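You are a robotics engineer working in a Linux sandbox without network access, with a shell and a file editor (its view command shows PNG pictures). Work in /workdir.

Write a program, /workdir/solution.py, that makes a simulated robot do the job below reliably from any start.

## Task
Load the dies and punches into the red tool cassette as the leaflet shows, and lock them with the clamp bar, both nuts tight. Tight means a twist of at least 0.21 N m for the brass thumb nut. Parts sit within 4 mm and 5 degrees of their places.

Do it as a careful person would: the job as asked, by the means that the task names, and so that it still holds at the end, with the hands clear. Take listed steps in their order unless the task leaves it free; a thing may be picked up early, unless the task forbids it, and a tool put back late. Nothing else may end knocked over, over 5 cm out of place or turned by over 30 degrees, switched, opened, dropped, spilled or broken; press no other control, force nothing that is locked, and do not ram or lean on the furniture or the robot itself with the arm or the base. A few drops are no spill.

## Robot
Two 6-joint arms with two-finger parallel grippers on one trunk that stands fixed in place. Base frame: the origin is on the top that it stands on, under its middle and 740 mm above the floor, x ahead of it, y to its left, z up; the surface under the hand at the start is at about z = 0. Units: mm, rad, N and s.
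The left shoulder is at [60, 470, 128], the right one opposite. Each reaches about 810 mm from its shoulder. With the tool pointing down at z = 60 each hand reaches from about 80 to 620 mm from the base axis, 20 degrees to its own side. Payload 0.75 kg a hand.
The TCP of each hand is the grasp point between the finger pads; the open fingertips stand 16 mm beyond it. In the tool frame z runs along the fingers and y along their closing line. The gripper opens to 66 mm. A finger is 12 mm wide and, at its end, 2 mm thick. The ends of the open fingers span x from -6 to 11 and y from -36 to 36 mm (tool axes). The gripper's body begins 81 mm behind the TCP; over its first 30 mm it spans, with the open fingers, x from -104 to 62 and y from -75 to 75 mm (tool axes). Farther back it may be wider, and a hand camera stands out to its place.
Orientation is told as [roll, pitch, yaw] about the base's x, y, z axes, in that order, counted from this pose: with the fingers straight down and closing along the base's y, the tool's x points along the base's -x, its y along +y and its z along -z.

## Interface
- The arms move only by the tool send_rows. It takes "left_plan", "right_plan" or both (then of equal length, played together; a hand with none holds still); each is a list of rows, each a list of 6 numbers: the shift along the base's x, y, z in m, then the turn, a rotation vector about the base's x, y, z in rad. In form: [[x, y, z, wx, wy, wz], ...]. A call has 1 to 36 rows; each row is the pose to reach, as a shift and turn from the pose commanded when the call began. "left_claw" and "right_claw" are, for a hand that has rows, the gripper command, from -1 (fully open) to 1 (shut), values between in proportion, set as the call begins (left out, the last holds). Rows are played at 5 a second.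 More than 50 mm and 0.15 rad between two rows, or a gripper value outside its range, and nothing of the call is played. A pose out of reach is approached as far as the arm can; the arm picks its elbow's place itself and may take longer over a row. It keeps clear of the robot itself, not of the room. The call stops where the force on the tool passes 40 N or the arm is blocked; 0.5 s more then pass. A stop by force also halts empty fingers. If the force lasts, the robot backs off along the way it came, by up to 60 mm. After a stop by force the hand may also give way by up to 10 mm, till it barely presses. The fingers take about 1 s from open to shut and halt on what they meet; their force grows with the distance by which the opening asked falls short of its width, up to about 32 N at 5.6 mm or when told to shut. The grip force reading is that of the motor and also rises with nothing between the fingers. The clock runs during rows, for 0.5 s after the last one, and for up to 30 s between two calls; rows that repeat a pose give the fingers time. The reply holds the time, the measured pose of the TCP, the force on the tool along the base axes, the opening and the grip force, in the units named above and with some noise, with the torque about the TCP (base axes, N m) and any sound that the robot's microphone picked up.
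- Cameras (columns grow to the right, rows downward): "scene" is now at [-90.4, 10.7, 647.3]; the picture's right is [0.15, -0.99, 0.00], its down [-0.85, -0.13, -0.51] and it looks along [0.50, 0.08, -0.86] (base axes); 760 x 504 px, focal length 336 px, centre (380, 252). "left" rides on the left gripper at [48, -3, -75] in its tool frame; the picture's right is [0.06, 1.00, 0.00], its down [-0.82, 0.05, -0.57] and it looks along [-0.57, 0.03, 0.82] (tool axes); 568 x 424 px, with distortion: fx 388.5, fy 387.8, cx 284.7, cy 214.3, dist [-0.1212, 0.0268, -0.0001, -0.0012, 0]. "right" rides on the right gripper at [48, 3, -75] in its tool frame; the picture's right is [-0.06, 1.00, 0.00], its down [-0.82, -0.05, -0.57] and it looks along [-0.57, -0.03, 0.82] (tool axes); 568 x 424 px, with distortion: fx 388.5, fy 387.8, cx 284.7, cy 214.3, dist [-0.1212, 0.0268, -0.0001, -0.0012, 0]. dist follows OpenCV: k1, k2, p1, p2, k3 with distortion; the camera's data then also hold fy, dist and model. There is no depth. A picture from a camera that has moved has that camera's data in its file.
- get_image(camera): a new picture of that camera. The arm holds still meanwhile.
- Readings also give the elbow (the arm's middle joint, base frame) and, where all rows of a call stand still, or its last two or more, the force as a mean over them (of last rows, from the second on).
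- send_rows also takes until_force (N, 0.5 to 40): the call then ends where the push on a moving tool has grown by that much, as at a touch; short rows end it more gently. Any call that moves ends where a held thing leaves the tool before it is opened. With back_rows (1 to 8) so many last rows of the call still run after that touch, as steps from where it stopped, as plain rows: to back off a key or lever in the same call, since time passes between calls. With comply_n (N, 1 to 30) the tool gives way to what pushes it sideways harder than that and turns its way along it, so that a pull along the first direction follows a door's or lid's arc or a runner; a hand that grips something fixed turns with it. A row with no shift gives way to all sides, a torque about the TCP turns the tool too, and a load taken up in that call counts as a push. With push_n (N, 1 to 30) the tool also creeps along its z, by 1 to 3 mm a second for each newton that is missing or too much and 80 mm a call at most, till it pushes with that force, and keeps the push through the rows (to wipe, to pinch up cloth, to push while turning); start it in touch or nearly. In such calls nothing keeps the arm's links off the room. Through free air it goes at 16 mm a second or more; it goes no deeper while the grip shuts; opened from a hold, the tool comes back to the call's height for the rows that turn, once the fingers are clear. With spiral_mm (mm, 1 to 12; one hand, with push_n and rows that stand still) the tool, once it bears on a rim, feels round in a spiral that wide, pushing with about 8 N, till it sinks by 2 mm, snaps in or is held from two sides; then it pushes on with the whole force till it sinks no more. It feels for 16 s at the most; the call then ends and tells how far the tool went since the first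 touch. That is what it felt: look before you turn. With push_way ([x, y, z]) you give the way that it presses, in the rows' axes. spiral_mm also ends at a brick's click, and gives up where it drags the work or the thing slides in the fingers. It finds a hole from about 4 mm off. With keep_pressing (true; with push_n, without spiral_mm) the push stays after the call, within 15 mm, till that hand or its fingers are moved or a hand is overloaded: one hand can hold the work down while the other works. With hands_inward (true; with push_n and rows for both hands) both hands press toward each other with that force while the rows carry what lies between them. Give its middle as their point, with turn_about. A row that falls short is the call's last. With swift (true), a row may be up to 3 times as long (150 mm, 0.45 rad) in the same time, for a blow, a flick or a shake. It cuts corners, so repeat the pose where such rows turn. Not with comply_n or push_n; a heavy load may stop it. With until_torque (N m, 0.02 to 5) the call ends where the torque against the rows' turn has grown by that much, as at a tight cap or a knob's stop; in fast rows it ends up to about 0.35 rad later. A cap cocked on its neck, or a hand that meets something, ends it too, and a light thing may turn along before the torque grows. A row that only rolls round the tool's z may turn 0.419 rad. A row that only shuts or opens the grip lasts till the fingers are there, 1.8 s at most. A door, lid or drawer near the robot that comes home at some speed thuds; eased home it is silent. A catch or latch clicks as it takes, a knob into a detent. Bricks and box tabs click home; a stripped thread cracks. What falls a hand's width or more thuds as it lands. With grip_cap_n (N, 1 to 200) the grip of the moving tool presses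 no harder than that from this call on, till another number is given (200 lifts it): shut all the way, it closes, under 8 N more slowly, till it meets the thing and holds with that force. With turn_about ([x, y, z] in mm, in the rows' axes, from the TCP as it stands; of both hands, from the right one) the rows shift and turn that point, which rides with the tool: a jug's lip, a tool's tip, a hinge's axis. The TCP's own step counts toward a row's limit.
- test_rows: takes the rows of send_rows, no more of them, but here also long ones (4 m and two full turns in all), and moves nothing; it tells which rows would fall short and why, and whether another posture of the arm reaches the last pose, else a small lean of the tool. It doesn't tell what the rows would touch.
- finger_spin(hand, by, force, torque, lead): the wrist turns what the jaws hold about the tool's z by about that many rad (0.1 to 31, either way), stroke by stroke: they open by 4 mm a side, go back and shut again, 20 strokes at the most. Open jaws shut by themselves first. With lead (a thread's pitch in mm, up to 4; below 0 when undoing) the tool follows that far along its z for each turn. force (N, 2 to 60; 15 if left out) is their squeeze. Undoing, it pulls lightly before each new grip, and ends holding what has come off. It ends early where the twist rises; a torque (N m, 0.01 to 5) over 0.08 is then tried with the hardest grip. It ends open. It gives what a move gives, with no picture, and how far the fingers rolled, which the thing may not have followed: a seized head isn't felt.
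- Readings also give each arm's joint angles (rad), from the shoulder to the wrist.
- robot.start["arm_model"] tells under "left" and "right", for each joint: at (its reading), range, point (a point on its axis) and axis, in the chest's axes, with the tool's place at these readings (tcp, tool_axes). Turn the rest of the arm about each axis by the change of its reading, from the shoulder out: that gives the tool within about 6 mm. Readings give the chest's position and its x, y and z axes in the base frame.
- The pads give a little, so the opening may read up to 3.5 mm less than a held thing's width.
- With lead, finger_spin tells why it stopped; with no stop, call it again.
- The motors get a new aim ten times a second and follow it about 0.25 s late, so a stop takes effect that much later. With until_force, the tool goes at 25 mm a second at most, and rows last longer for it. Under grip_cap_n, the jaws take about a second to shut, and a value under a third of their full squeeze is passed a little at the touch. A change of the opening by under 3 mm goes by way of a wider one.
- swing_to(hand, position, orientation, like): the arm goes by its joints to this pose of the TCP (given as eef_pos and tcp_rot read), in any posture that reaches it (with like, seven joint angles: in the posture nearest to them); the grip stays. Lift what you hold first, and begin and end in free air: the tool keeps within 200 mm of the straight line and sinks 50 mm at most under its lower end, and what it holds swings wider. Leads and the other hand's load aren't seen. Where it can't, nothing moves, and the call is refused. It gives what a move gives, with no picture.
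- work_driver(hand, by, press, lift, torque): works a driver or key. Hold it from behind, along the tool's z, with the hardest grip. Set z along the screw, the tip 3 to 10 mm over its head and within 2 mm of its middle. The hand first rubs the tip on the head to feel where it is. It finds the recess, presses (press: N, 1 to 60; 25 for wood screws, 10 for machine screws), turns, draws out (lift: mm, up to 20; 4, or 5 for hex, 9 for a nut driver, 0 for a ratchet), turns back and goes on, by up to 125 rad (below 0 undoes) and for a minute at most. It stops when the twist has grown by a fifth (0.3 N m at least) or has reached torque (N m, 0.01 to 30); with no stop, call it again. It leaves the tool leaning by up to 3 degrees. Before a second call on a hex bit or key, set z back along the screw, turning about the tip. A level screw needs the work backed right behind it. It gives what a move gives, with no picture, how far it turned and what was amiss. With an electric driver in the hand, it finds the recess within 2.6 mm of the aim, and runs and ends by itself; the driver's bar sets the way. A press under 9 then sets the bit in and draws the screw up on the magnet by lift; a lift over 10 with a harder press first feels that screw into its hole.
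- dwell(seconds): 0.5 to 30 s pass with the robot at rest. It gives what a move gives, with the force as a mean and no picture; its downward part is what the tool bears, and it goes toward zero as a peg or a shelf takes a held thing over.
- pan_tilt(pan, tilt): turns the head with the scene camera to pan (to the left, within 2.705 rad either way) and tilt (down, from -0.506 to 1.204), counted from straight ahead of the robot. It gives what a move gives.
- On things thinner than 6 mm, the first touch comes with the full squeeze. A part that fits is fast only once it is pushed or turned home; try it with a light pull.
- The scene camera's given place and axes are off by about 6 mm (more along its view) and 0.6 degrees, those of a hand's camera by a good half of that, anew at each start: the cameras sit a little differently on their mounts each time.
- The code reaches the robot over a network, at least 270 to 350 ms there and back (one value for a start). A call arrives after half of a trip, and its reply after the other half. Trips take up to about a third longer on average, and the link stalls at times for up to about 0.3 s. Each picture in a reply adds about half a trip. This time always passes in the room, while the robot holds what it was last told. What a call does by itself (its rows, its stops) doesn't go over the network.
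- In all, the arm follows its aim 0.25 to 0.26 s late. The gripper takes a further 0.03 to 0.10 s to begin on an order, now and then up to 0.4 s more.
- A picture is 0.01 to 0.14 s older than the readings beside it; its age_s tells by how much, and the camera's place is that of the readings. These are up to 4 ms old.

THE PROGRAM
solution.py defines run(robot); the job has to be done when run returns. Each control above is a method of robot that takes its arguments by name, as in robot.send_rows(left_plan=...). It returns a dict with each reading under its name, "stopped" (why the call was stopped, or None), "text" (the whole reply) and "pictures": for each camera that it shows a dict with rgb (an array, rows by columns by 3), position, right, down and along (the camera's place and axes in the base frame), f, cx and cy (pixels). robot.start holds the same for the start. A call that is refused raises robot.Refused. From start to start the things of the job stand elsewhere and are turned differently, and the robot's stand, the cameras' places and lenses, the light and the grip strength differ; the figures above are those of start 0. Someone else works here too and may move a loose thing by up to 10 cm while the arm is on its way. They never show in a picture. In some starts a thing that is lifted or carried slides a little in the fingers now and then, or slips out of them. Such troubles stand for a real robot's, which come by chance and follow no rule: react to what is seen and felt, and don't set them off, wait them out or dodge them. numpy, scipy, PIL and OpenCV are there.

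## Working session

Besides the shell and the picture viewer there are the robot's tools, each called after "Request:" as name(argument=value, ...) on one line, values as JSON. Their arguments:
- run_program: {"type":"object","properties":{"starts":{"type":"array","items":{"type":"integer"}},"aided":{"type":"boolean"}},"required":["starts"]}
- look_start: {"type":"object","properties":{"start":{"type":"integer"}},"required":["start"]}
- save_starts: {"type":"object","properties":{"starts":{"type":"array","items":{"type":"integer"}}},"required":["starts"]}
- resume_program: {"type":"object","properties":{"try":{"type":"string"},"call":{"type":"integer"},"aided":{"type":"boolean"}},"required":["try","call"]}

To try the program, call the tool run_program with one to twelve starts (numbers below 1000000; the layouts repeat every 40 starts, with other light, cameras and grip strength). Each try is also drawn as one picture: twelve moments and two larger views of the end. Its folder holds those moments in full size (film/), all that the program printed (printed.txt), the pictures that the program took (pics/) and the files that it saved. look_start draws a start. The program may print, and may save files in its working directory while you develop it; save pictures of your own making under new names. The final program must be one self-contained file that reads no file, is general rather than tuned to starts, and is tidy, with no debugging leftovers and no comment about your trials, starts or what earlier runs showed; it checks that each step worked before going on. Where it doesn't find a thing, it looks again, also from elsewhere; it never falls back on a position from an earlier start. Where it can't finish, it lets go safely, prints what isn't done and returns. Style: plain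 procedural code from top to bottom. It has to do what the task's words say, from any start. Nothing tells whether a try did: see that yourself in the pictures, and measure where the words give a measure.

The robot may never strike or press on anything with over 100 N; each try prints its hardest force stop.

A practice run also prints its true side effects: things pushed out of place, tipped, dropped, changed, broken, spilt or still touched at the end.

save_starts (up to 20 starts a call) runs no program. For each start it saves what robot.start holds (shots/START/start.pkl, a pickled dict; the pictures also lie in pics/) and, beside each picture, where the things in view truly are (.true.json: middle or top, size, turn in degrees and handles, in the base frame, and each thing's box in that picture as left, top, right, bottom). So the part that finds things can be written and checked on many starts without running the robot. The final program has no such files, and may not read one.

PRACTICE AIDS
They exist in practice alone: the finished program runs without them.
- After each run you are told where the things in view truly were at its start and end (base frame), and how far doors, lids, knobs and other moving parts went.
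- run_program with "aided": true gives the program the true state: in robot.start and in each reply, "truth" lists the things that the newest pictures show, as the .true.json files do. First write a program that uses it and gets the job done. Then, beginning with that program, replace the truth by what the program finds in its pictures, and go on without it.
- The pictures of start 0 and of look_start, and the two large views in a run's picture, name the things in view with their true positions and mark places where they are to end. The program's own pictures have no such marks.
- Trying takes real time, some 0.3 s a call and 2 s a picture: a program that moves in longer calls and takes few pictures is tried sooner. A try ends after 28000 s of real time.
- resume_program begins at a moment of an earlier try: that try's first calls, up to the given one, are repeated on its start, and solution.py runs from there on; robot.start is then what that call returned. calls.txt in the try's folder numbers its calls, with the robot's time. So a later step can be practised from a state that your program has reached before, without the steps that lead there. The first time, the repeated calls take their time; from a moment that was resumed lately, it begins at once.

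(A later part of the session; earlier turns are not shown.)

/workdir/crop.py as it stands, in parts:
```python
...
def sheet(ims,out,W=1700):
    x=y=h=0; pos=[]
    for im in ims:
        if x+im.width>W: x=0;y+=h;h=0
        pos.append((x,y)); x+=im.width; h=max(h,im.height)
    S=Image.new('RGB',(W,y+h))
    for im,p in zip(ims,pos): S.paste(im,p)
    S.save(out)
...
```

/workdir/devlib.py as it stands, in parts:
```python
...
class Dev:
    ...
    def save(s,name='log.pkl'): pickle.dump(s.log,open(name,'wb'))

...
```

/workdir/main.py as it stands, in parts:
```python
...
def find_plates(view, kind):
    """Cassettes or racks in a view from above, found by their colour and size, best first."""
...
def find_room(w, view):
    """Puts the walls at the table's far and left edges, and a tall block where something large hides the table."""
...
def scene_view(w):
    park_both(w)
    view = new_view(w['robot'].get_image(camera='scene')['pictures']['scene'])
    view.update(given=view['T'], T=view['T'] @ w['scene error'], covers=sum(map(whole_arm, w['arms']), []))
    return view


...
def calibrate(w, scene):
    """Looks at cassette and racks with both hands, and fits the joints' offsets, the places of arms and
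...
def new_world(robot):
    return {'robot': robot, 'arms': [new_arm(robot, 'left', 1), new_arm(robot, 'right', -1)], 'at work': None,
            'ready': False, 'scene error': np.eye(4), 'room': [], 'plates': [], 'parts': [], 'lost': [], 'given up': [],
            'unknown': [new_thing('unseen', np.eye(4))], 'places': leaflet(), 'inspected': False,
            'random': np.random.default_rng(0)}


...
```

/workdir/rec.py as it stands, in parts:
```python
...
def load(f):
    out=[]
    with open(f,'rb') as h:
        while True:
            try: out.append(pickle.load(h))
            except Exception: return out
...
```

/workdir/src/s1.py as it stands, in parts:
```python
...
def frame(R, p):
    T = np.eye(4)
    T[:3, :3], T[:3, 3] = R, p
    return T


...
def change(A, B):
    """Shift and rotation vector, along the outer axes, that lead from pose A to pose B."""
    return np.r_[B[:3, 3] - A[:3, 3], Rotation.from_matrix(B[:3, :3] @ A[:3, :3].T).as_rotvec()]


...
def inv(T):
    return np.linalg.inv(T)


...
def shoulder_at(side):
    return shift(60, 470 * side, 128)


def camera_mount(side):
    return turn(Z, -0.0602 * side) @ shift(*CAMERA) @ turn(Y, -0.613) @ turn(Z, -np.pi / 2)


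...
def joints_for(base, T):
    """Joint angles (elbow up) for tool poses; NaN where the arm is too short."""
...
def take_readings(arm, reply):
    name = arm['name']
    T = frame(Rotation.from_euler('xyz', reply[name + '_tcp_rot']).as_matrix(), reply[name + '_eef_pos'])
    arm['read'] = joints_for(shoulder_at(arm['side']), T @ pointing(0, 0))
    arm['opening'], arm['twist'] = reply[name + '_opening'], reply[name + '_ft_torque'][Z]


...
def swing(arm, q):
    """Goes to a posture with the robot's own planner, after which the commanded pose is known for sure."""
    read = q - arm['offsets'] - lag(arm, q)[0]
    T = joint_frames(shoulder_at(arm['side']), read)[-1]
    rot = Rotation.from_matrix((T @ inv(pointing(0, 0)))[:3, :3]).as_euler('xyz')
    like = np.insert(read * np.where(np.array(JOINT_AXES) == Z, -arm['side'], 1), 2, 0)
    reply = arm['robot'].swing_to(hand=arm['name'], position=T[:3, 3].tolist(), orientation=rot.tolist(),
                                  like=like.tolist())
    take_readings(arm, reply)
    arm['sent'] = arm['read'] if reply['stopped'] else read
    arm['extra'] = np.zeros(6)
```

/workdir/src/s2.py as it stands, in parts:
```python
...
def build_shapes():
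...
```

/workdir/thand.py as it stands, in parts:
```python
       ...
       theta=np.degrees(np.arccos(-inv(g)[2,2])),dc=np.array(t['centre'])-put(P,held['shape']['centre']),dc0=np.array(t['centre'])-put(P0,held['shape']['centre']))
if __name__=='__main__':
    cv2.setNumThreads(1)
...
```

Request:
run_program(starts=[176,177,178,179,180,181,182,183,184,185,186,187])

```text
start 176: the program ran to its end; ended at 1389 s after 609 calls; force stops 0; side effects: none; picture: runs/036_start176/film.png
truly, at the start (base frame, mm): green-banded die middle [514.0, 294.0, 30.0], turned 100.0 degrees; red-banded die middle [458.0, 228.0, 30.0], turned 0.0 degrees; blue-banded die middle [117.0, 99.0, 30.0], turned -156.0 degrees; yellow-banded die middle [413.0, 304.0, 30.0], turned -12.0 degrees; ear punch middle [115.0, -59.0, 40.0], turned 90.0 degrees; orange-banded punch middle [16.0, -128.0, 40.0], turned -78.0 degrees; blue-banded punch middle [410.0, -386.0, 40.0], turned 62.0 degrees; ear punch middle [448.0, -179.0, 40.0], turned -119.0 degrees; clamp bar middle [406.0, 4.0, 47.0], turned -106.0 degrees; brass thumb nut middle [100.0, 212.0, 9.0], turned 101.0 degrees; brass thumb nut middle [131.0, -324.0, 9.0], turned -63.0 degrees; leaflet middle [626.0, -23.0, 133.0], turned -96.0 degrees; pen pot middle [690.0, -520.0, 49.0], turned -90.0 degrees
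truly, at the end (base frame, mm): green-banded die middle [258.0, 31.0, 40.0], turned 90.0 degrees; red-banded die middle [258.0, 1.0, 40.0], turned 90.0 degrees; blue-banded die middle [258.0, -34.0, 40.0], turned -90.0 degrees; yellow-banded die middle [258.0, -75.0, 40.0], turned -90.0 degrees; ear punch middle [322.0, 37.0, 50.0], turned 90.0 degrees; orange-banded punch middle [322.0, -6.0, 50.0], turned -90.0 degrees; blue-banded punch middle [322.0, -37.0, 50.0], turned 90.0 degrees; ear punch middle [322.0, -77.0, 50.0], turned -90.0 degrees; clamp bar middle [291.0, -20.0, 79.0], turned -90.0 degrees; brass thumb nut middle [290.0, 98.0, 49.0], turned 117.0 degrees; brass thumb nut middle [290.0, -138.0, 49.0], turned 9.0 degrees; ring binder middle [620.0, 510.0, 159.0], turned -88.0 degrees
All parts are in the cassette and both nuts are tight.

start 177: the program ran to its end; ended at 1491 s after 618 calls; force stops 0; side effects: none; picture: runs/036_start177/film.png
truly, at the start (base frame, mm): green-banded die middle [136.0, 325.0, 30.0], turned -173.0 degrees; red-banded die middle [45.0, 328.0, 30.0], turned 178.0 degrees; blue-banded die middle [331.0, 201.0, 30.0], turned -4.0 degrees; yellow-banded die middle [414.0, 392.0, 30.0], turned 15.0 degrees; ear punch middle [353.0, -284.0, 40.0], turned 65.0 degrees; orange-banded punch middle [347.0, -64.0, 40.0], turned -14.0 degrees; blue-banded punch middle [56.0, -227.0, 40.0], turned 0.0 degrees; ear punch middle [108.0, -46.0, 40.0], turned -8.0 degrees; clamp bar middle [398.0, 147.0, 47.0], turned -91.0 degrees; brass thumb nut middle [30.0, 125.0, 9.0], turned -176.0 degrees; brass thumb nut middle [415.0, -88.0, 9.0], turned -10.0 degrees; leaflet middle [567.0, -35.0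, 133.0], turned -87.0 degrees
truly, at the end (base frame, mm): green-banded die middle [208.0, 81.0, 40.0], turned -90.0 degrees; red-banded die middle [208.0, 51.0, 40.0], turned 90.0 degrees; blue-banded die middle [208.0, 16.0, 40.0], turned -90.0 degrees; yellow-banded die middle [208.0, -26.0, 40.0], turned -90.0 degrees; ear punch middle [272.0, -27.0, 50.0], turned -90.0 degrees; orange-banded punch middle [272.0, 43.0, 50.0], turned 90.0 degrees; blue-banded punch middle [272.0, 12.0, 50.0], turned -90.0 degrees; ear punch middle [272.0, 87.0, 50.0], turned 90.0 degrees; clamp bar middle [240.0, 30.0, 79.0], turned -90.0 degrees; brass thumb nut middle [240.0, 148.0, 49.0], turned -153.0 degrees; brass thumb nut middle [240.0, -88.0, 49.0], turned 52.0 degrees; ring binder middle [570.0, 560.0, 159.0], turned -88.0 degrees
All parts are in the cassette and both nuts are tight.

start 178: the program ran to its end; ended at 1497 s after 644 calls; force stops 0; side effects: none; picture: runs/036_start178/film.png
truly, at the start (base frame, mm): green-banded die middle [465.0, 255.0, 30.0], turned -94.0 degrees; red-banded die middle [400.0, 234.0, 30.0], turned 139.0 degrees; blue-banded die middle [164.0, 374.0, 30.0], turned 19.0 degrees; yellow-banded die middle [133.0, 108.0, 30.0], turned -76.0 degrees; ear punch middle [435.0, -133.0, 40.0], turned 53.0 degrees; orange-banded punch middle [373.0, -435.0, 14.0], turned -4.0 degrees; blue-banded punch middle [141.0, -251.0, 40.0], turned 17.0 degrees; ear punch middle [443.0, -265.0, 40.0], turned -58.0 degrees; clamp bar middle [417.0, 54.0, 47.0], turned -85.0 degrees; brass thumb nut middle [161.0, 198.0, 9.0], turned 27.0 degrees; brass thumb nut middle [243.0, -426.0, 9.0], turned -103.0 degrees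; leaflet middle [618.0, 77.0, 133.0], turned -88.0 degrees; pen pot middle [690.0, -470.0, 49.0], turned -90.0 degrees
truly, at the end (base frame, mm): green-banded die middle [258.0, 81.0, 40.0], turned -90.0 degrees; red-banded die middle [258.0, 51.0, 40.0], turned -90.0 degrees; blue-banded die middle [258.0, 16.0, 40.0], turned -90.0 degrees; yellow-banded die middle [258.0, -25.0, 40.0], turned -90.0 degrees; ear punch middle [322.0, 87.0, 50.0], turned 90.0 degrees; orange-banded punch middle [322.0, 43.0, 50.0], turned -90.0 degrees; blue-banded punch middle [322.0, 12.0, 50.0], turned -90.0 degrees; ear punch middle [322.0, -27.0, 50.0], turned -90.0 degrees; clamp bar middle [290.0, 29.0, 79.0], turned -90.0 degrees; brass thumb nut middle [290.0, 148.0, 49.0], turned 42.0 degrees; brass thumb nut middle [290.0, -88.0, 49.0], turned -52.0 degrees; ring binder middle [620.0, 560.0, 159.0], turned -88.0 degrees
All parts are in the cassette and both nuts are tight.

start 179: the program ran to its end; ended at 1426 s after 610 calls; force stops 0; side effects: none; picture: runs/036_start179/film.png
truly, at the start (base frame, mm): green-banded die middle [272.0, 443.0, 30.0], turned 157.0 degrees; red-banded die middle [199.0, 189.0, 30.0], turned 64.0 degrees; blue-banded die middle [364.0, 193.0, 30.0], turned -22.0 degrees; yellow-banded die middle [423.0, 320.0, 30.0], turned 138.0 degrees; ear punch middle [286.0, -389.0, 40.0], turned 55.0 degrees; orange-banded punch middle [354.0, -442.0, 40.0], turned -8.0 degrees; blue-banded punch middle [143.0, -147.0, 40.0], turned -58.0 degrees; ear punch middle [124.0, 49.0, 40.0], turned 144.0 degrees; clamp bar middle [414.0, -63.0, 47.0], turned 98.0 degrees; brass thumb nut middle [54.0, 100.0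, 9.0], turned 15.0 degrees; brass thumb nut middle [448.0, -343.0, 9.0], turned -139.0 degrees; leaflet middle [640.0, -27.0, 133.0], turned -98.0 degrees
truly, at the end (base frame, mm): green-banded die middle [258.0, 81.0, 40.0], turned 90.0 degrees; red-banded die middle [258.0, 51.0, 40.0], turned 90.0 degrees; blue-banded die middle [258.0, 16.0, 40.0], turned 90.0 degrees; yellow-banded die middle [258.0, -25.0, 40.0], turned 90.0 degrees; ear punch middle [322.0, -27.0, 50.0], turned -90.0 degrees; orange-banded punch middle [322.0, 43.0, 50.0], turned -90.0 degrees; blue-banded punch middle [322.0, 12.0, 50.0], turned 90.0 degrees; ear punch middle [322.0, 87.0, 50.0], turned 90.0 degrees; clamp bar middle [291.0, 30.0, 79.0], turned 90.0 degrees; brass thumb nut middle [290.0, 148.0, 49.0], turned 36.0 degrees; brass thumb nut middle [290.0, -88.0, 49.0], turned -121.0 degrees; ring binder middle [620.0, 560.0, 159.0], turned -88.0 degrees
All parts are in the cassette and both nuts are tight.

start 180: the program ran to its end; ended at 1606 s after 669 calls; force stops 0; side effects: none; picture: runs/036_start180/film.png
truly, at the start (base frame, mm): green-banded die middle [434.0, 184.0, 30.0], turned 121.0 degrees; red-banded die middle [326.0, 198.0, 30.0], turned 49.0 degrees; blue-banded die middle [448.0, 299.0, 30.0], turned 112.0 degrees; yellow-banded die middle [26.0, 224.0, 30.0], turned 44.0 degrees; ear punch middle [117.0, -50.0, 40.0], turned -127.0 degrees; orange-banded punch middle [150.0, -302.0, 40.0], turned -8.0 degrees; blue-banded punch middle [389.0, -113.0, 14.0], turned -13.0 degrees; ear punch middle [483.0, -286.0, 40.0], turned 132.0 degrees; clamp bar middle [436.0, -73.0, 47.0], turned -82.0 degrees; brass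 thumb nut middle [97.0, 53.0, 9.0], turned 54.0 degrees; brass thumb nut middle [158.0, 20.0, 9.0], turned -21.0 degrees; leaflet middle [620.0, 42.0, 133.0], turned -84.0 degrees; ring binder middle [620.0, 560.0, 159.0], turned -88.0 degrees
truly, at the end (base frame, mm): green-banded die middle [258.0, 81.0, 40.0], turned 90.0 degrees; red-banded die middle [258.0, 51.0, 40.0], turned 90.0 degrees; blue-banded die middle [258.0, 16.0, 40.0], turned -90.0 degrees; yellow-banded die middle [258.0, -25.0, 40.0], turned 90.0 degrees; ear punch middle [322.0, 87.0, 50.0], turned 90.0 degrees; orange-banded punch middle [322.0, 44.0, 50.0], turned -90.0 degrees; blue-banded punch middle [322.0, 13.0, 50.0], turned 90.0 degrees; ear punch middle [322.0, -27.0, 50.0], turned -90.0 degrees; clamp bar middle [291.0, 30.0, 79.0], turned -90.0 degrees; brass thumb nut middle [290.0, 148.0, 49.0], turned 156.0 degrees; brass thumb nut middle [290.0, -88.0, 49.0], turned 38.0 degrees; ring binder middle [620.0, 560.0, 159.0], turned -88.0 degrees
Setback: stopped in row 1 (left hand): the held thing left the tool; the commanded pose is now the measured one
All parts are in the cassette and both nuts are tight.

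start 181: the program ran to its end; ended at 1385 s after 591 calls; force stops 0; side effects: none; picture: runs/036_start181/film.png
truly, at the start (base frame, mm): green-banded die middle [505.0, 320.0, 30.0], turned -11.0 degrees; red-banded die middle [97.0, 63.0, 30.0], turned 91.0 degrees; blue-banded die middle [244.0, 165.0, 30.0], turned 159.0 degrees; yellow-banded die middle [365.0, 170.0, 30.0], turned 114.0 degrees; ear punch middle [423.0, -287.0, 40.0], turned -26.0 degrees; orange-banded punch middle [151.0, -61.0, 40.0], turned 23.0 degrees; blue-banded punch middle [365.0, -367.0, 40.0], turned -62.0 degrees; ear punch middle [282.0, -192.0, 40.0], turned -10.0 degrees; clamp bar middle [377.0, -68.0, 47.0], turned -102.0 degrees; brass thumb nut middle [-29.0, 164.0, 9.0], turned -27.0 degrees; brass thumb nut middle [72.0, -98.0, 9.0], turned 142.0 degrees; leaflet middle [574.0, 31.0, 133.0], turned -91.0 degrees; pen pot middle [640.0, -520.0, 49.0], turned -90.0 degrees
truly, at the end (base frame, mm): green-banded die middle [208.0, 31.0, 40.0], turned -90.0 degrees; red-banded die middle [208.0, 1.0, 40.0], turned 90.0 degrees; blue-banded die middle [208.0, -34.0, 40.0], turned -90.0 degrees; yellow-banded die middle [208.0, -76.0, 40.0], turned 90.0 degrees; ear punch middle [272.0, -77.0, 50.0], turned -90.0 degrees; orange-banded punch middle [272.0, -6.0, 50.0], turned -90.0 degrees; blue-banded punch middle [272.0, -37.0, 50.0], turned -90.0 degrees; ear punch middle [272.0, 37.0, 50.0], turned 90.0 degrees; clamp bar middle [240.0, -21.0, 79.0], turned -90.0 degrees; brass thumb nut middle [240.0, 98.0, 49.0], turned -3.0 degrees; brass thumb nut middle [240.0, -138.0, 49.0], turned 148.0 degrees; ring binder middle [570.0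, 510.0, 159.0], turned -88.0 degrees
All parts are in the cassette and both nuts are tight.

start 182: the program ran to its end; ended at 1423 s after 613 calls; force stops 0; side effects: none; picture: runs/036_start182/film.png
truly, at the start (base frame, mm): green-banded die middle [400.0, 369.0, 30.0], turned -20.0 degrees; red-banded die middle [413.0, 424.0, 30.0], turned -85.0 degrees; blue-banded die middle [378.0, 161.0, 30.0], turned 73.0 degrees; yellow-banded die middle [160.0, -42.0, 30.0], turned 82.0 degrees; ear punch middle [412.0, -463.0, 14.0], turned -137.0 degrees; orange-banded punch middle [62.0, -69.0, 40.0], turned -60.0 degrees; blue-banded punch middle [167.0, -335.0, 40.0], turned -26.0 degrees; ear punch middle [68.0, -319.0, 40.0], turned -44.0 degrees; clamp bar middle [458.0, 156.0, 47.0], turned -89.0 degrees; brass thumb nut middle [395.0, -164.0, 9.0], turned -155.0 degrees; brass thumb nut middle [130.0, 135.0, 9.0], turned 149.0 degrees; leaflet middle [628.0, 23.0, 133.0], turned -95.0 degrees
truly, at the end (base frame, mm): green-banded die middle [258.0, 31.0, 40.0], turned -90.0 degrees; red-banded die middle [258.0, 1.0, 40.0], turned 90.0 degrees; blue-banded die middle [258.0, -34.0, 40.0], turned -90.0 degrees; yellow-banded die middle [258.0, -76.0, 40.0], turned 90.0 degrees; ear punch middle [322.0, -77.0, 50.0], turned -90.0 degrees; orange-banded punch middle [322.0, -7.0, 50.0], turned -90.0 degrees; blue-banded punch middle [322.0, -38.0, 50.0], turned -90.0 degrees; ear punch middle [322.0, 37.0, 50.0], turned 90.0 degrees; clamp bar middle [291.0, -21.0, 79.0], turned -90.0 degrees; brass thumb nut middle [290.0, -138.0, 49.0], turned -82.0 degrees; brass thumb nut middle [290.0, 98.0, 49.0], turned 163.0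 degrees; ring binder middle [620.0, 510.0, 159.0], turned -88.0 degrees
All parts are in the cassette and both nuts are tight.

start 183: the program ran to its end; ended at 1392 s after 613 calls; force stops 0; side effects: none; picture: runs/036_start183/film.png
truly, at the start (base frame, mm): green-banded die middle [397.0, 12.0, 30.0], turned -67.0 degrees; red-banded die middle [176.0, 194.0, 30.0], turned -124.0 degrees; blue-banded die middle [159.0, 116.0, 30.0], turned 103.0 degrees; yellow-banded die middle [93.0, 302.0, 30.0], turned 78.0 degrees; ear punch middle [124.0, -142.0, 40.0], turned 154.0 degrees; orange-banded punch middle [149.0, -231.0, 40.0], turned 61.0 degrees; blue-banded punch middle [486.0, -366.0, 40.0], turned 92.0 degrees; ear punch middle [348.0, -500.0, 40.0], turned 108.0 degrees; clamp bar middle [430.0, 219.0, 47.0], turned -73.0 degrees; brass thumb nut middle [194.0, 406.0, 9.0], turned -93.0 degrees; brass thumb nut middle [112.0, -55.0, 9.0], turned 34.0 degrees; leaflet middle [625.0, -117.0, 133.0], turned -95.0 degrees
truly, at the end (base frame, mm): green-banded die middle [258.0, -19.0, 40.0], turned -90.0 degrees; red-banded die middle [258.0, -49.0, 40.0], turned -90.0 degrees; blue-banded die middle [258.0, -84.0, 40.0], turned 90.0 degrees; yellow-banded die middle [258.0, -125.0, 40.0], turned -90.0 degrees; ear punch middle [322.0, -13.0, 50.0], turned 90.0 degrees; orange-banded punch middle [322.0, -57.0, 50.0], turned -90.0 degrees; blue-banded punch middle [322.0, -88.0, 50.0], turned 90.0 degrees; ear punch middle [322.0, -127.0, 50.0], turned -90.0 degrees; clamp bar middle [291.0, -71.0, 79.0], turned -90.0 degrees; brass thumb nut middle [290.0, 48.0, 49.0], turned -22.0 degrees; brass thumb nut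 middle [290.0, -188.0, 49.0], turned 101.0 degrees; ring binder middle [620.0, 460.0, 159.0], turned -88.0 degrees
All parts are in the cassette and both nuts are tight.

start 184: the program ran to its end; ended at 1683 s after 712 calls; force stops 0; side effects: none; picture: runs/036_start184/film.png
truly, at the start (base frame, mm): green-banded die middle [196.0, 440.0, 17.0], turned 17.0 degrees; red-banded die middle [501.0, 337.0, 30.0], turned -36.0 degrees; blue-banded die middle [165.0, 310.0, 30.0], turned 53.0 degrees; yellow-banded die middle [260.0, 565.0, 30.0], turned -20.0 degrees; ear punch middle [174.0, -340.0, 40.0], turned -174.0 degrees; orange-banded punch middle [424.0, -110.0, 40.0], turned -102.0 degrees; blue-banded punch middle [427.0, -222.0, 40.0], turned -138.0 degrees; ear punch middle [298.0, -56.0, 40.0], turned -128.0 degrees; clamp bar middle [419.0, 188.0, 47.0], turned -90.0 degrees; brass thumb nut middle [197.0, -21.0, 9.0], turned -139.0 degrees; brass thumb nut middle [190.0, 117.0, 9.0], turned -15.0 degrees; leaflet middle [597.0, 67.0, 133.0], turned -80.0 degrees
truly, at the end (base frame, mm): green-banded die middle [258.0, 181.0, 40.0], turned -90.0 degrees; red-banded die middle [258.0, 151.0, 40.0], turned 90.0 degrees; blue-banded die middle [258.0, 116.0, 40.0], turned 90.0 degrees; yellow-banded die middle [258.0, 76.0, 40.0], turned 90.0 degrees; ear punch middle [322.0, 73.0, 50.0], turned -90.0 degrees; orange-banded punch middle [322.0, 143.0, 50.0], turned -90.0 degrees; blue-banded punch middle [322.0, 111.0, 50.0], turned -90.0 degrees; ear punch middle [322.0, 187.0, 50.0], turned 90.0 degrees; clamp bar middle [291.0, 129.0, 79.0], turned -90.0 degrees; brass thumb nut middle [290.0, 12.0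, 49.0], turned -49.0 degrees; brass thumb nut middle [290.0, 248.0, 49.0], turned 52.0 degrees
All parts are in the cassette and both nuts are tight.

start 185: the program ran to its end; ended at 1410 s after 592 calls; force stops 0; side effects: none; picture: runs/036_start185/film.png
truly, at the start (base frame, mm): green-banded die middle [289.0, 400.0, 30.0], turned 41.0 degrees; red-banded die middle [124.0, 120.0, 30.0], turned -171.0 degrees; blue-banded die middle [379.0, 171.0, 30.0], turned 94.0 degrees; yellow-banded die middle [364.0, 257.0, 30.0], turned 107.0 degrees; ear punch middle [100.0, -319.0, 40.0], turned -106.0 degrees; orange-banded punch middle [465.0, -331.0, 40.0], turned -153.0 degrees; blue-banded punch middle [384.0, -297.0, 40.0], turned -13.0 degrees; ear punch middle [120.0, -104.0, 40.0], turned -146.0 degrees; clamp bar middle [347.0, -42.0, 47.0], turned -91.0 degrees; brass thumb nut middle [83.0, 249.0, 9.0], turned 158.0 degrees; brass thumb nut middle [145.0, -7.0, 9.0], turned -167.0 degrees; leaflet middle [578.0, -66.0, 133.0], turned -96.0 degrees
truly, at the end (base frame, mm): green-banded die middle [208.0, 31.0, 40.0], turned -90.0 degrees; red-banded die middle [208.0, 1.0, 40.0], turned 90.0 degrees; blue-banded die middle [208.0, -34.0, 40.0], turned -90.0 degrees; yellow-banded die middle [208.0, -74.0, 40.0], turned 90.0 degrees; ear punch middle [272.0, -77.0, 50.0], turned -90.0 degrees; orange-banded punch middle [272.0, -6.0, 50.0], turned -90.0 degrees; blue-banded punch middle [272.0, -37.0, 50.0], turned -90.0 degrees; ear punch middle [272.0, 37.0, 50.0], turned 90.0 degrees; clamp bar middle [241.0, -19.0, 79.0], turned -90.0 degrees; brass thumb nut middle [240.0, 98.0, 49.0], turned 157.0 degrees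; brass thumb nut middle [240.0, -138.0, 49.0], turned -124.0 degrees; ring binder middle [570.0, 510.0, 159.0], turned -88.0 degrees
All parts are in the cassette and both nuts are tight.

start 186: the program ran to its end; ended at 1697 s after 728 calls; force stops 0; side effects: none; picture: runs/036_start186/film.png
truly, at the start (base frame, mm): green-banded die middle [243.0, 509.0, 30.0], turned 146.0 degrees; red-banded die middle [129.0, 90.0, 30.0], turned 143.0 degrees; blue-banded die middle [126.0, 213.0, 30.0], turned -150.0 degrees; yellow-banded die middle [415.0, 250.0, 30.0], turned -117.0 degrees; ear punch middle [45.0, -203.0, 40.0], turned -79.0 degrees; orange-banded punch middle [96.0, -126.0, 40.0], turned -164.0 degrees; blue-banded punch middle [317.0, -138.0, 24.0], turned 170.0 degrees; ear punch middle [344.0, -404.0, 40.0], turned 14.0 degrees; clamp bar middle [437.0, -11.0, 47.0], turned -81.0 degrees; brass thumb nut middle [114.0, -55.0, 9.0], turned 30.0 degrees; brass thumb nut middle [112.0, -195.0, 9.0], turned -149.0 degrees; leaflet middle [624.0, 77.0, 133.0], turned -87.0 degrees; ring binder middle [620.0, 560.0, 159.0], turned -88.0 degrees
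truly, at the end (base frame, mm): green-banded die middle [258.0, 81.0, 40.0], turned 90.0 degrees; red-banded die middle [258.0, 51.0, 40.0], turned 90.0 degrees; blue-banded die middle [258.0, 16.0, 40.0], turned -90.0 degrees; yellow-banded die middle [258.0, -26.0, 40.0], turned -90.0 degrees; ear punch middle [322.0, 87.0, 50.0], turned 90.0 degrees; orange-banded punch middle [322.0, 43.0, 50.0], turned 90.0 degrees; blue-banded punch middle [322.0, 13.0, 50.0], turned -90.0 degrees; ear punch middle [322.0, -27.0, 50.0], turned -90.0 degrees; clamp bar middle [290.0, 29.0, 79.0], turned -90.0 degrees; brass thumb nut middle [290.0, 148.0, 49.0], turned 39.0 degrees; brass thumb nut middle [290.0, -88.0, 49.0], turned -95.0 degrees; ring binder middle [620.0, 560.0, 159.0], turned -88.0 degrees
Setback: the right hand camera does not find the cassette
All parts are in the cassette and both nuts are tight.

start 187: the program ran to its end; ended at 1461 s after 633 calls; force stops 0; side effects: none; picture: runs/036_start187/film.png
truly, at the start (base frame, mm): green-banded die middle [414.0, 436.0, 30.0], turned -51.0 degrees; red-banded die middle [188.0, 341.0, 30.0], turned 24.0 degrees; blue-banded die middle [399.0, 249.0, 30.0], turned -74.0 degrees; yellow-banded die middle [437.0, 360.0, 30.0], turned 92.0 degrees; ear punch middle [98.0, -268.0, 40.0], turned 108.0 degrees; orange-banded punch middle [205.0, -96.0, 40.0], turned -89.0 degrees; blue-banded punch middle [481.0, -273.0, 40.0], turned -179.0 degrees; ear punch middle [397.0, -396.0, 14.0], turned -103.0 degrees; clamp bar middle [402.0, 16.0, 47.0], turned -89.0 degrees; brass thumb nut middle [471.0, 96.0, 9.0], turned 71.0 degrees; brass thumb nut middle [450.0, -184.0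, 9.0], turned 123.0 degrees; leaflet middle [635.0, 34.0, 133.0], turned -88.0 degrees
truly, at the end (base frame, mm): green-banded die middle [258.0, 81.0, 40.0], turned -90.0 degrees; red-banded die middle [258.0, 51.0, 40.0], turned 90.0 degrees; blue-banded die middle [258.0, 16.0, 40.0], turned -90.0 degrees; yellow-banded die middle [258.0, -25.0, 40.0], turned 90.0 degrees; ear punch middle [322.0, 86.0, 50.0], turned 90.0 degrees; orange-banded punch middle [322.0, 43.0, 50.0], turned -90.0 degrees; blue-banded punch middle [322.0, 12.0, 50.0], turned -90.0 degrees; ear punch middle [322.0, -27.0, 50.0], turned -90.0 degrees; clamp bar middle [290.0, 29.0, 79.0], turned -90.0 degrees; brass thumb nut middle [290.0, 148.0, 49.0], turned 129.0 degrees; brass thumb nut middle [290.0, -88.0, 49.0], turned -168.0 degrees; ring binder middle [620.0, 560.0, 159.0], turned -88.0 degrees
All parts are in the cassette and both nuts are tight.
```

```bash
cd /workdir; cmp main.py solution.py && echo same; cp main.py old/fallback_036.py; ls runs/036_start186 runs/036_start186/film; ls runs/036_start186/pics | head -80 | tr '\n' ' '
```

```text
same
runs/036_start186:
calls.txt
film
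film.png
pics
printed.txt
solution.py

runs/036_start186/film:
00_0s.png
01_47s.png
02_131s.png
03_211s.png
04_444s.png
05_644s.png
06_842s.png
07_950s.png
08_1158s.png
09_1416s.png
10_1675s.png
11_1697s.png
000_left.json 000_left.png 000_right.json 000_right.png 000_scene.json 000_scene.png 007_scene.json 007_scene.png 010_left.json 010_left.png 013_left.json 013_left.png 016_left.json 016_left.png 020_left.json 020_left.png 028_left.json 028_left.png 030_left.json 030_left.png 036_left.json 036_left.png 039_left.json 039_left.png 043_right.json 043_right.png 046_right.json 046_right.png 048_right.json 048_right.png 051_right.json 051_right.png 058_right.json 058_right.png 060_right.json 060_right.png 063_right.json 063_right.png 067_right.json 067_right.png 073_scene.json 073_scene.png 075_left.json 075_left.png 078_left.json 078_left.png 080_left.json 080_left.png 084_left.json 084_left.png 090_left.json 090_left.png 092_left.json 092_left.png 096_left.json 096_left.png 098_left.json 098_left.png 102_right.json 102_right.png 104_right.json 104_right.png 107_right.json 107_right.png 109_right.json 109_right.png 114_right.json 114_right.png 116_right.json 116_right.png 119_right.json 119_right.png 122_right.json 122_right.png 125_scene.json 125_scene.png 127_right.json 127_right.png 129_right.json 129_right.png 
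```

View /workdir/runs/036_start186/film.png

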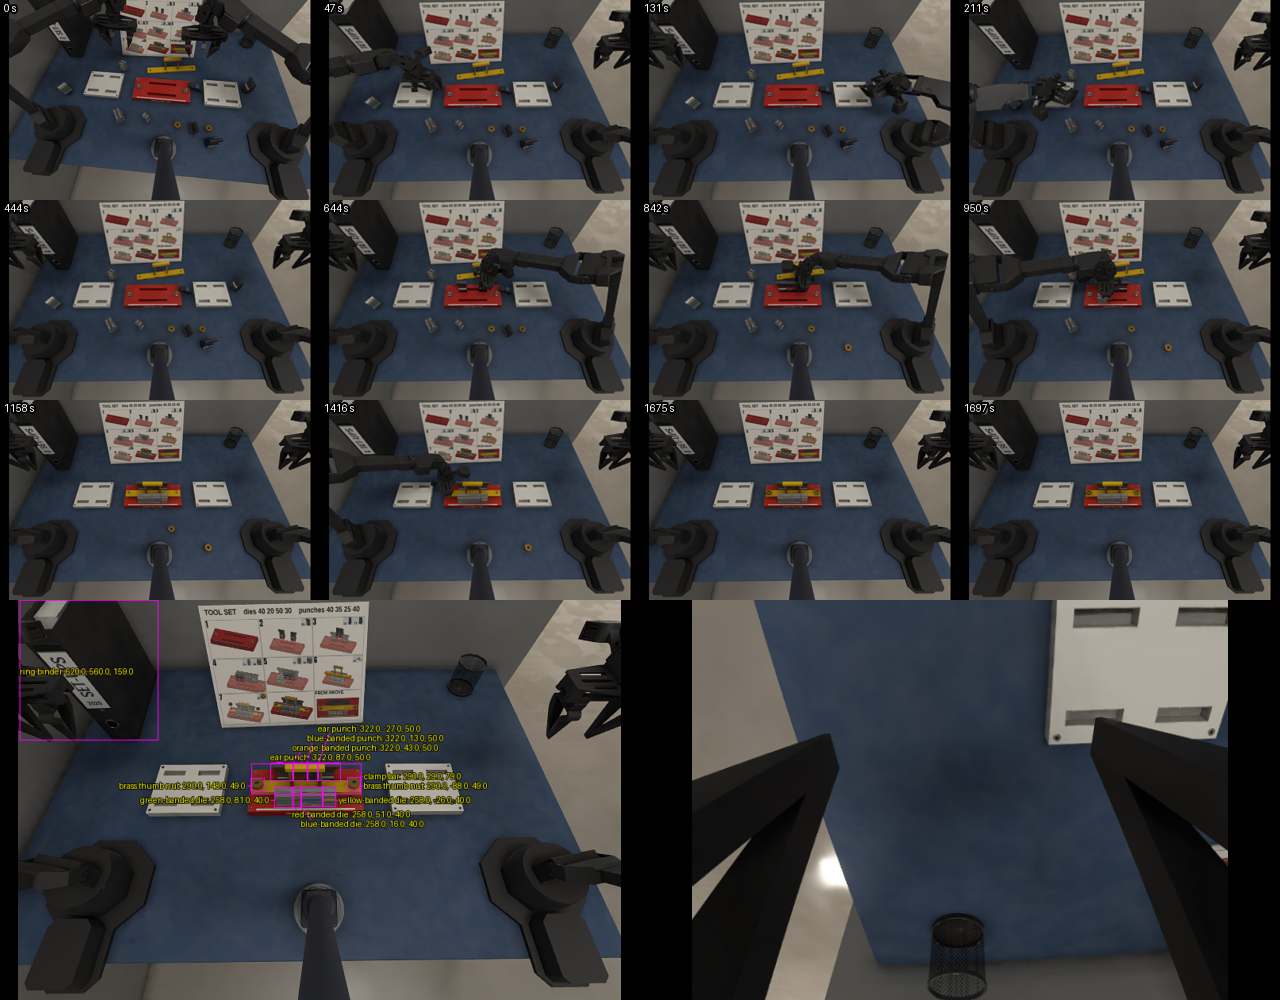

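```bash
cd /workdir; sed -n 40,75p runs/036_start186/calls.txt | cut -c1-170; grep -n -i -B6 -A8 "left the tool\|stopped" runs/036_start180/calls.txt | cut -c1-200 | head -40; python - <<'E'
from PIL import Image
from crop import sheet
sheet([Image.open('runs/036_start186/pics/%03d_right.png'%n) for n in (43,46,48,51,58,60,63,67)],'/tmp/o.png',1704)
im=Image.open('/tmp/o.png'); im.thumbnail((1300,1300)); im.save('/tmp/o.png')
E
```

```text
40 136.2 s send_rows
41 136.5 s get_image
42 142.1 s send_rows
43 142.4 s get_image
44 147.7 s send_rows
45 152.1 s send_rows
46 152.4 s get_image
47 154.2 s swing_to
48 155.2 s send_rows
49 159.9 s send_rows
50 161.2 s pan_tilt
51 161.4 s get_image
52 168.6 s send_rows
53 168.8 s get_image
54 173.8 s send_rows
55 174.1 s get_image
56 181.0 s send_rows
57 181.3 s get_image
58 186.7 s send_rows
59 191.5 s send_rows
60 191.8 s get_image
61 198.6 s send_rows
62 204.6 s send_rows
63 210.6 s send_rows
64 210.9 s get_image
65 215.4 s send_rows
66 215.7 s get_image
67 222.1 s send_rows
68 227.7 s send_rows
69 228.0 s get_image
70 233.4 s send_rows
71 233.7 s get_image
72 240.3 s send_rows
73 244.4 s send_rows
74 244.7 s get_image
75 251.9 s send_rows
```

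View /tmp/o.png

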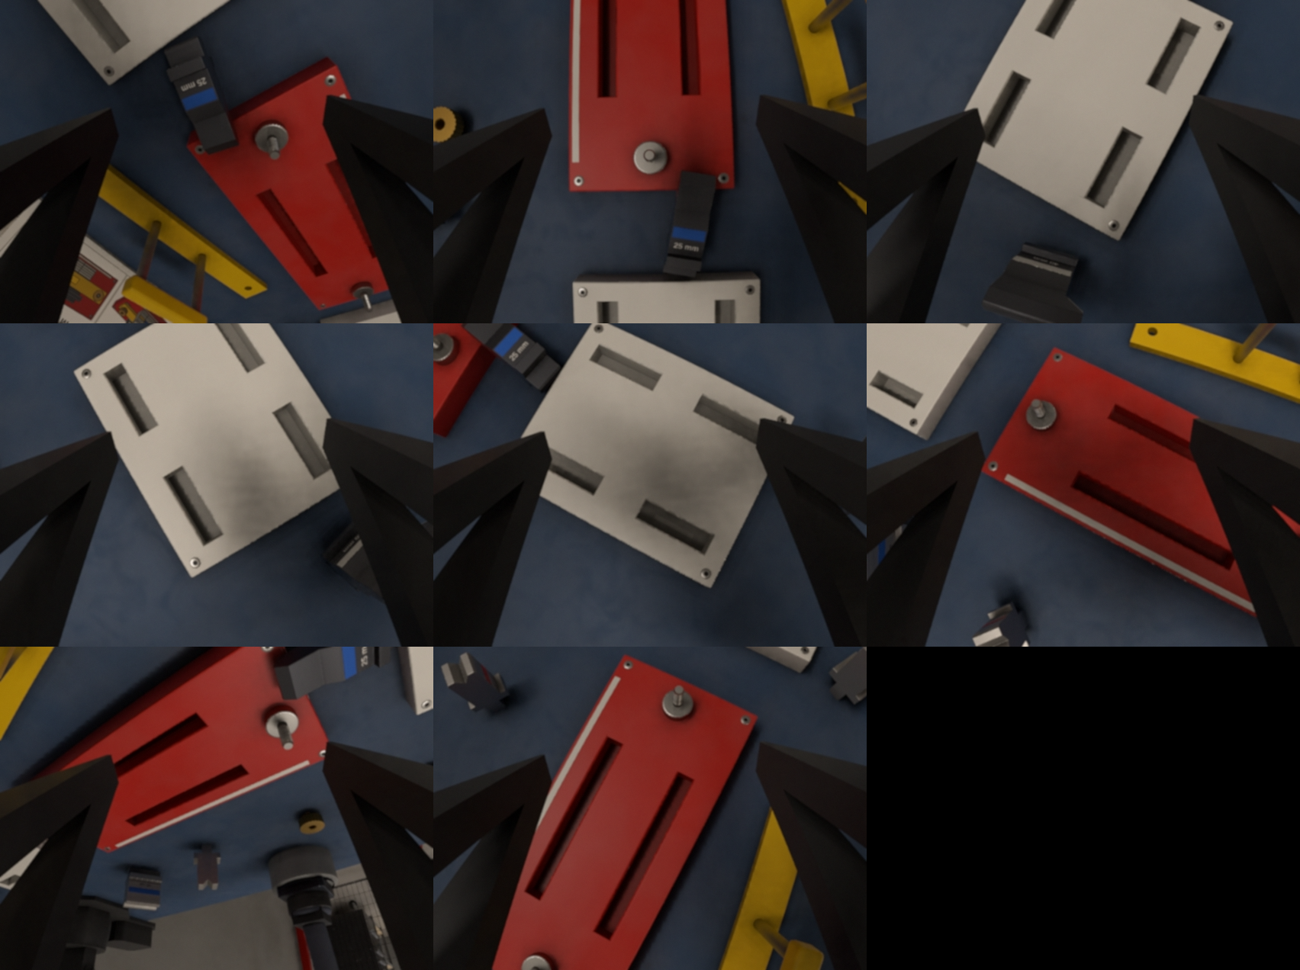

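```bash
cd /workdir; cat runs/036_start186/pics/043_right.json; cat > tcal.py <<'E'
"""dev: replay the calibration from a run's pics folder: tcal.py RUN [first scene no]"""
from dv import *
import json,glob,sys,os
def pic(f):
    d=json.load(open(f[:-4]+'.json')); d['rgb']=np.array(Image.open(f).convert('RGB')); return d
def replay(run,after=1,verbose=True):
    fs=[f for f in sorted(glob.glob('runs/%s/pics/*.png'%run),key=lambda f:int(os.path.basename(f).split('_')[0])) if int(os.path.basename(f).split('_')[0])>=after]
    k=[i for i,f in enumerate(fs) if 'scene' in f]; scene_f=fs[k[0]]; hands=fs[k[0]+1:k[1]]
    class R: start={n+s:v for n in ('left','right') for s,v in (('_tcp_rot',[0,0,0]),('_eef_pos',[250,435*(1 if n=='left' else -1),280]),('_opening',66),('_ft_torque',[0,0,0]))}
    w=new_world(R); main.park_both=lambda w:None; main.take_over=lambda *a:None
    R.get_image=staticmethod(lambda camera:{'pictures':{camera:pic(scene_f if camera=='scene' else cur[0])}}); cur=[None]
    main.calibration_postures=lambda w,arm,n:[f for f in hands if arm['name'] in f]
    def travel(w,arm,f):
        cur[0]=f; p=pic(f); u,_,v=np.linalg.svd(np.c_[p['right'],p['down'],p['along']])
        arm['read']=joints_for(shoulder_at(arm['side']),frame(u@v,p['position'])@inv(camera_mount(arm['side'])))
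    main.travel=travel
    scene=scene_view(w); cs=find_plates(scene,'cassette'); w.update(cassette=cs[0],plates=cs[:1]+find_plates(scene,'rack')[:2]); find_room(w,scene)
    log=[]
    def tr(fr,ev,arg):
        if fr.f_code.co_name!='refit': return None
        def loc(fr,ev,arg):
            if ev=='return':
                x,s=arg; log.append(s); t=fr.f_locals['turned']
                if verbose: print(cur[0] and cur[0][-13:],'share %.2f'%s,'turned',np.degrees(change(np.eye(4),t)[3:]),'L',np.degrees(x[:6]),'R',np.degrees(x[18:24]))
            return loc
        return loc
    sys.settrace(tr)
    try: calibrate(w,scene)
    except Setback as e: print(e)
    sys.settrace(None)
    return w,log
if __name__=='__main__':
    build_shapes(); replay(sys.argv[1],int(sys.argv[2]) if len(sys.argv)>2 else 1)
E
python tcal.py 036_start186; python tcal.py 036_start186 70
```

```text
{"position": [251.9, -199.0, 229.2], "right": [-0.8364, 0.5483, 0.003], "down": [0.4487, 0.6814, 0.5782], "along": [0.3149, 0.4849, -0.8159], "f": 388.5, "cx": 284.7, "cy": 214.3, "fy": 387.8, "dist": [-0.1212, 0.0268, -0.0001, -0.0012, 0], "model": "radial", "age_s": 0.094}None share 0.81 turned [0. 0. 0.] L [0. 0. 0. 0. 0. 0.] R [0. 0. 0. 0. 0. 0.]
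/010_left.png share 0.11 turned [ 11.37 -11.36   4.47] L [-1.16  0.28  0.88  5.58 -5.32  0.41] R [0. 0. 0. 0. 0. 0.]
/013_left.png share 0.13 turned [11.79  0.45  1.49] L [-0.28 -0.52 -0.39 -6.8  -0.58  4.27] R [0. 0. 0. 0. 0. 0.]
/016_left.png share 0.07 turned [12.2  -8.22  8.95] L [-0.35  0.08 -0.46 11.39 -0.55  7.75] R [-0. -0. -0. -0. -0. -0.]
/020_left.png share 0.10 turned [11.87 -5.74  1.49] L [ 0.05 -0.58 -0.87 -1.41 -7.77 -1.75] R [0. 0. 0. 0. 0. 0.]
/028_left.png share 0.13 turned [-4.86  5.18  3.  ] L [-0.1   0.15  0.19 -2.82  2.05  4.32] R [0. 0. 0. 0. 0. 0.]
None share 0.81 turned [0. 0. 0.] L [0. 0. 0. 0. 0. 0.] R [0. 0. 0. 0. 0. 0.]
/075_left.png share 0.08 turned [ 12.1  -11.19   2.98] L [-1.07  0.2   0.82  4.48 -5.91 -0.62] R [-0. -0. -0. -0. -0. -0.]
/078_left.png share 0.10 turned [11.9   1.   -7.47] L [-0.08 -0.37 -0.26 -3.51  5.93 -2.32] R [0. 0. 0. 0. 0. 0.]
/080_left.png share 0.07 turned [ 12.65 -10.26   8.94] L [-0.43  0.19 -0.39 12.72  0.29  6.27] R [0. 0. 0. 0. 0. 0.]
/084_left.png share 0.10 turned [11.62 -7.09 -2.99] L [ 0.08 -0.52 -0.85 -0.95 -7.58 -5.02] R [0. 0. 0. 0. 0. 0.]
/090_left.png share 0.20 turned [-2.25  7.02  3.  ] L [-0.25  0.12 -0.03 -1.77  1.23  2.91] R [0. 0. 0. 0. 0. 0.]Traceback (most recent call last):
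  File "/workdir/tcal.py", line 33, in <module>
    build_shapes(); replay(sys.argv[1],int(sys.argv[2]) if len(sys.argv)>2 else 1)
                    ~~~~~~^^^^^^^^^^^^^^^^^^^^^^^^^^^^^^^^^^^^^^^^^^^^^^^^^^^^^^^^
  File "/workdir/tcal.py", line 28, in replay
    try: calibrate(w,scene)
         ~~~~~~~~~^^^^^^^^^
  File "/workdir/main.py", line 1174, in calibrate
    fitted, share = refit(x, (5, 4, 3, 2, 1.5, 1.5, 1, 1), line_up(views[-1], plates))
                                                           ~~~~~~~^^^^^^^^^^^^^^^^^^^
  File "/workdir/main.py", line 1094, in line_up
    maps = np.pad(clue_maps(view, [], 4), ((0, 0), (margin, margin), (margin, margin)))
                  ~~~~~~~~~^^^^^^^^^^^^^
  File "/workdir/main.py", line 712, in clue_maps
    edges, taken = developed(view)['edges'], silhouette(view, known, 2)
                   ~~~~~~~~~^^^^^^
  File "/workdir/main.py", line 555, in developed
    shade = cv2.morphologyEx(light, cv2.MORPH_CLOSE, np.ones((2 * int(30 * view['f'] / view['T'][Z, 3]) + 1,) * 2))
                                                                  ~~~^^^^^^^^^^^^^^^^^^^^^^^^^^^^^^^^^^
ValueError: cannot convert float NaN to integer
Traceback (most recent call last):
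  File "/workdir/tcal.py", line 33, in <module>
    build_shapes(); replay(sys.argv[1],int(sys.argv[2]) if len(sys.argv)>2 else 1)
                    ~~~~~~^^^^^^^^^^^^^^^^^^^^^^^^^^^^^^^^^^^^^^^^^^^^^^^^^^^^^^^^
  File "/workdir/tcal.py", line 28, in replay
    try: calibrate(w,scene)
         ~~~~~~~~~^^^^^^^^^
  File "/workdir/main.py", line 1174, in calibrate
    fitted, share = refit(x, (5, 4, 3, 2, 1.5, 1.5, 1, 1), line_up(views[-1], plates))
                                                           ~~~~~~~^^^^^^^^^^^^^^^^^^^
  File "/workdir/main.py", line 1094, in line_up
    maps = np.pad(clue_maps(view, [], 4), ((0, 0), (margin, margin), (margin, margin)))
                  ~~~~~~~~~^^^^^^^^^^^^^
  File "/workdir/main.py", line 712, in clue_maps
    edges, taken = developed(view)['edges'], silhouette(view, known, 2)
                   ~~~~~~~~~^^^^^^
  File "/workdir/main.py", line 555, in developed
    shade = cv2.morphologyEx(light, cv2.MORPH_CLOSE, np.ones((2 * int(30 * view['f'] / view['T'][Z, 3]) + 1,) * 2))
                                                                  ~~~^^^^^^^^^^^^^^^^^^^^^^^^^^^^^^^^^^
ValueError: cannot convert float NaN to integer
```

```bash
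cd /workdir; sed -i "s/frame(u@v,p\['position'\])@inv/frame(u@v,p['position'])@turn(Z,np.pi)@inv/" tcal.py; python tcal.py 036_start186; python tcal.py 036_start186 70
```

```text
None share 0.81 turned [0. 0. 0.] L [0. 0. 0. 0. 0. 0.] R [0. 0. 0. 0. 0. 0.]
/010_left.png share 0.61 turned [ 0.12 -4.42  3.  ] L [-0.   -0.08 -0.07  3.17 -0.14 -0.14] R [0. 0. 0. 0. 0. 0.]
/013_left.png share 0.82 turned [-0.59  0.29  1.5 ] L [-0.12 -0.13  0.03  3.43 -0.13 -0.59] R [0. 0. 0. 0. 0. 0.]
/016_left.png share 0.84 turned [ 0.01 -0.88  1.5 ] L [-0.21 -0.03 -0.04  3.39 -0.17 -0.83] R [-0. -0. -0. -0. -0. -0.]
/020_left.png share 0.80 turned [0.29 0.   0.  ] L [-0.22 -0.06  0.21  3.44 -0.32 -0.87] R [-0. -0. -0. -0. -0. -0.]
/028_left.png share 0.79 turned [0.29 0.29 0.  ] L [-0.21 -0.05  0.15  3.46 -0.27 -0.85] R [-0. -0. -0. -0. -0. -0.]
/030_left.png share 0.70 turned [0.   0.59 0.  ] L [-0.19  0.05  0.11  3.46 -0.27 -0.82] R [-0. -0. -0. -0. -0. -0.]
/036_left.png share 0.72 turned [0. 0. 0.] L [-0.19  0.03  0.09  3.45 -0.26 -0.83] R [0. 0. 0. 0. 0. 0.]
/039_left.png share 0.80 turned [-0.29  0.    0.  ] L [-0.19 -0.04  0.1   3.43 -0.26 -0.81] R [0. 0. 0. 0. 0. 0.]
043_right.png share 0.30 turned [ 1.59  2.89 -4.5 ] L [-0.32 -0.06  0.11  3.43 -0.26 -0.79] R [-0.14  0.22  0.08 -1.5  -1.23 -1.87]
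046_right.png share 0.36 turned [-0.02 -0.88 -3.  ] L [-0.63 -0.04  0.1   3.43 -0.25 -0.8 ] R [-0.24  0.6  -0.03  1.5   3.15 -0.37]
048_right.png share 0.35 turned [ 0.88 -0.32 -3.  ] L [-0.45 -0.05  0.1   3.43 -0.26 -0.8 ] R [-0.09  0.59  0.21 -0.06  1.95 -0.52]
051_right.png share 0.39 turned [-1.19 -0.57 -1.5 ] L [-0.51 -0.04  0.1   3.43 -0.25 -0.8 ] R [-0.11  0.42  0.51  3.17  1.47 -1.45]
058_right.png share 0.21 turned [-3.63 -3.45 -3.  ] L [-0.41 -0.03  0.1   3.43 -0.26 -0.8 ] R [-0.01  0.13 -0.19 -0.98 -0.17 -2.68]
060_right.png share 0.70 turned [-3.24  0.34 -1.5 ] L [-0.21 -0.04  0.1   3.43 -0.26 -0.81] R [ 0.    0.43  0.13 -2.51 -1.33 -0.2 ]
063_right.png share 0.65 turned [ 1.77 -0.59  0.  ] L [-0.55 -0.05  0.1   3.43 -0.26 -0.8 ] R [ 0.52  0.18  0.35 -3.17 -0.31  0.89]
067_right.png share 0.72 turned [0.   1.18 0.  ] L [-0.58 -0.05  0.1   3.43 -0.26 -0.8 ] R [ 0.58  0.08  0.32 -3.25  0.19  1.  ]
the right hand camera does not find the cassette
None share 0.81 turned [0. 0. 0.] L [0. 0. 0. 0. 0. 0.] R [0. 0. 0. 0. 0. 0.]
/075_left.png share 0.60 turned [ 0.11 -4.13  3.  ] L [ 0.01 -0.07 -0.07  3.09 -0.04 -0.14] R [-0. -0. -0. -0. -0. -0.]
/078_left.png share 0.83 turned [0. 0. 0.] L [-0.16 -0.11 -0.02  3.42 -0.02 -0.78] R [-0. -0. -0. -0. -0. -0.]
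/080_left.png share 0.84 turned [-0.28 -0.89  1.5 ] L [-0.23  0.   -0.04  3.44 -0.12 -0.96] R [0. 0. 0. 0. 0. 0.]
/084_left.png share 0.82 turned [0.29 0.   0.  ] L [-0.24 -0.02  0.22  3.5  -0.34 -0.97] R [0. 0. 0. 0. 0. 0.]
/090_left.png share 0.78 turned [0.29 0.   0.  ] L [-0.22  0.    0.12  3.48 -0.27 -0.92] R [0. 0. 0. 0. 0. 0.]
/092_left.png share 0.72 turned [0.29 0.59 0.  ] L [-0.22  0.06  0.09  3.47 -0.28 -0.91] R [-0. -0. -0. -0. -0. -0.]
/096_left.png share 0.72 turned [0. 0. 0.] L [-0.22  0.04  0.09  3.49 -0.27 -0.94] R [0. 0. 0. 0. 0. 0.]
/098_left.png share 0.74 turned [-0.29  0.    0.  ] L [-0.22 -0.04  0.11  3.46 -0.27 -0.92] R [-0. -0. -0. -0. -0. -0.]
102_right.png share 0.28 turned [ 1.59  2.89 -4.5 ] L [-0.46 -0.06  0.12  3.46 -0.27 -0.9 ] R [-0.23  0.23 -0.06 -0.74 -0.13 -1.89]
104_right.png share 0.69 turned [-0.04 -1.47 -3.  ] L [-0.37 -0.04  0.11  3.46 -0.27 -0.91] R [ 0.09  0.58  0.29 -1.56  0.35 -1.11]
107_right.png share 0.78 turned [1.77 0.   0.  ] L [-0.58 -0.04  0.1   3.46 -0.27 -0.9 ] R [ 0.59  0.42 -0.11 -2.91 -0.09  0.79]
109_right.png share 0.75 turned [-0.59  0.29  0.  ] L [-0.71 -0.06  0.11  3.45 -0.27 -0.88] R [ 0.64  0.03  0.17 -2.98 -0.01  0.99]
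114_right.png share 0.67 turned [ 0.   -0.59  0.  ] L [-0.72 -0.05  0.1   3.45 -0.27 -0.89] R [ 0.7  -0.13  0.14 -3.17  0.15  1.34]
116_right.png share 0.72 turned [0.29 0.   0.  ] L [-0.75 -0.05  0.1   3.45 -0.26 -0.89] R [ 0.74 -0.09  0.15 -3.18  0.15  1.36]
119_right.png share 0.67 turned [0.88 0.31 1.5 ] L [-0.76 -0.04  0.1   3.46 -0.26 -0.89] R [ 0.74 -0.15  0.21 -3.17  0.15  1.41]
122_right.png share 0.72 turned [0.   0.29 0.  ] L [-0.76 -0.04  0.1   3.46 -0.26 -0.89] R [ 0.75 -0.14  0.21 -3.18  0.15  1.43]
122_right.png share 0.71 turned [0. 0. 0.] L [-0.76 -0.06  0.1   3.46 -0.26 -0.9 ] R [ 0.75 -0.15  0.2  -3.18  0.16  1.42]
```

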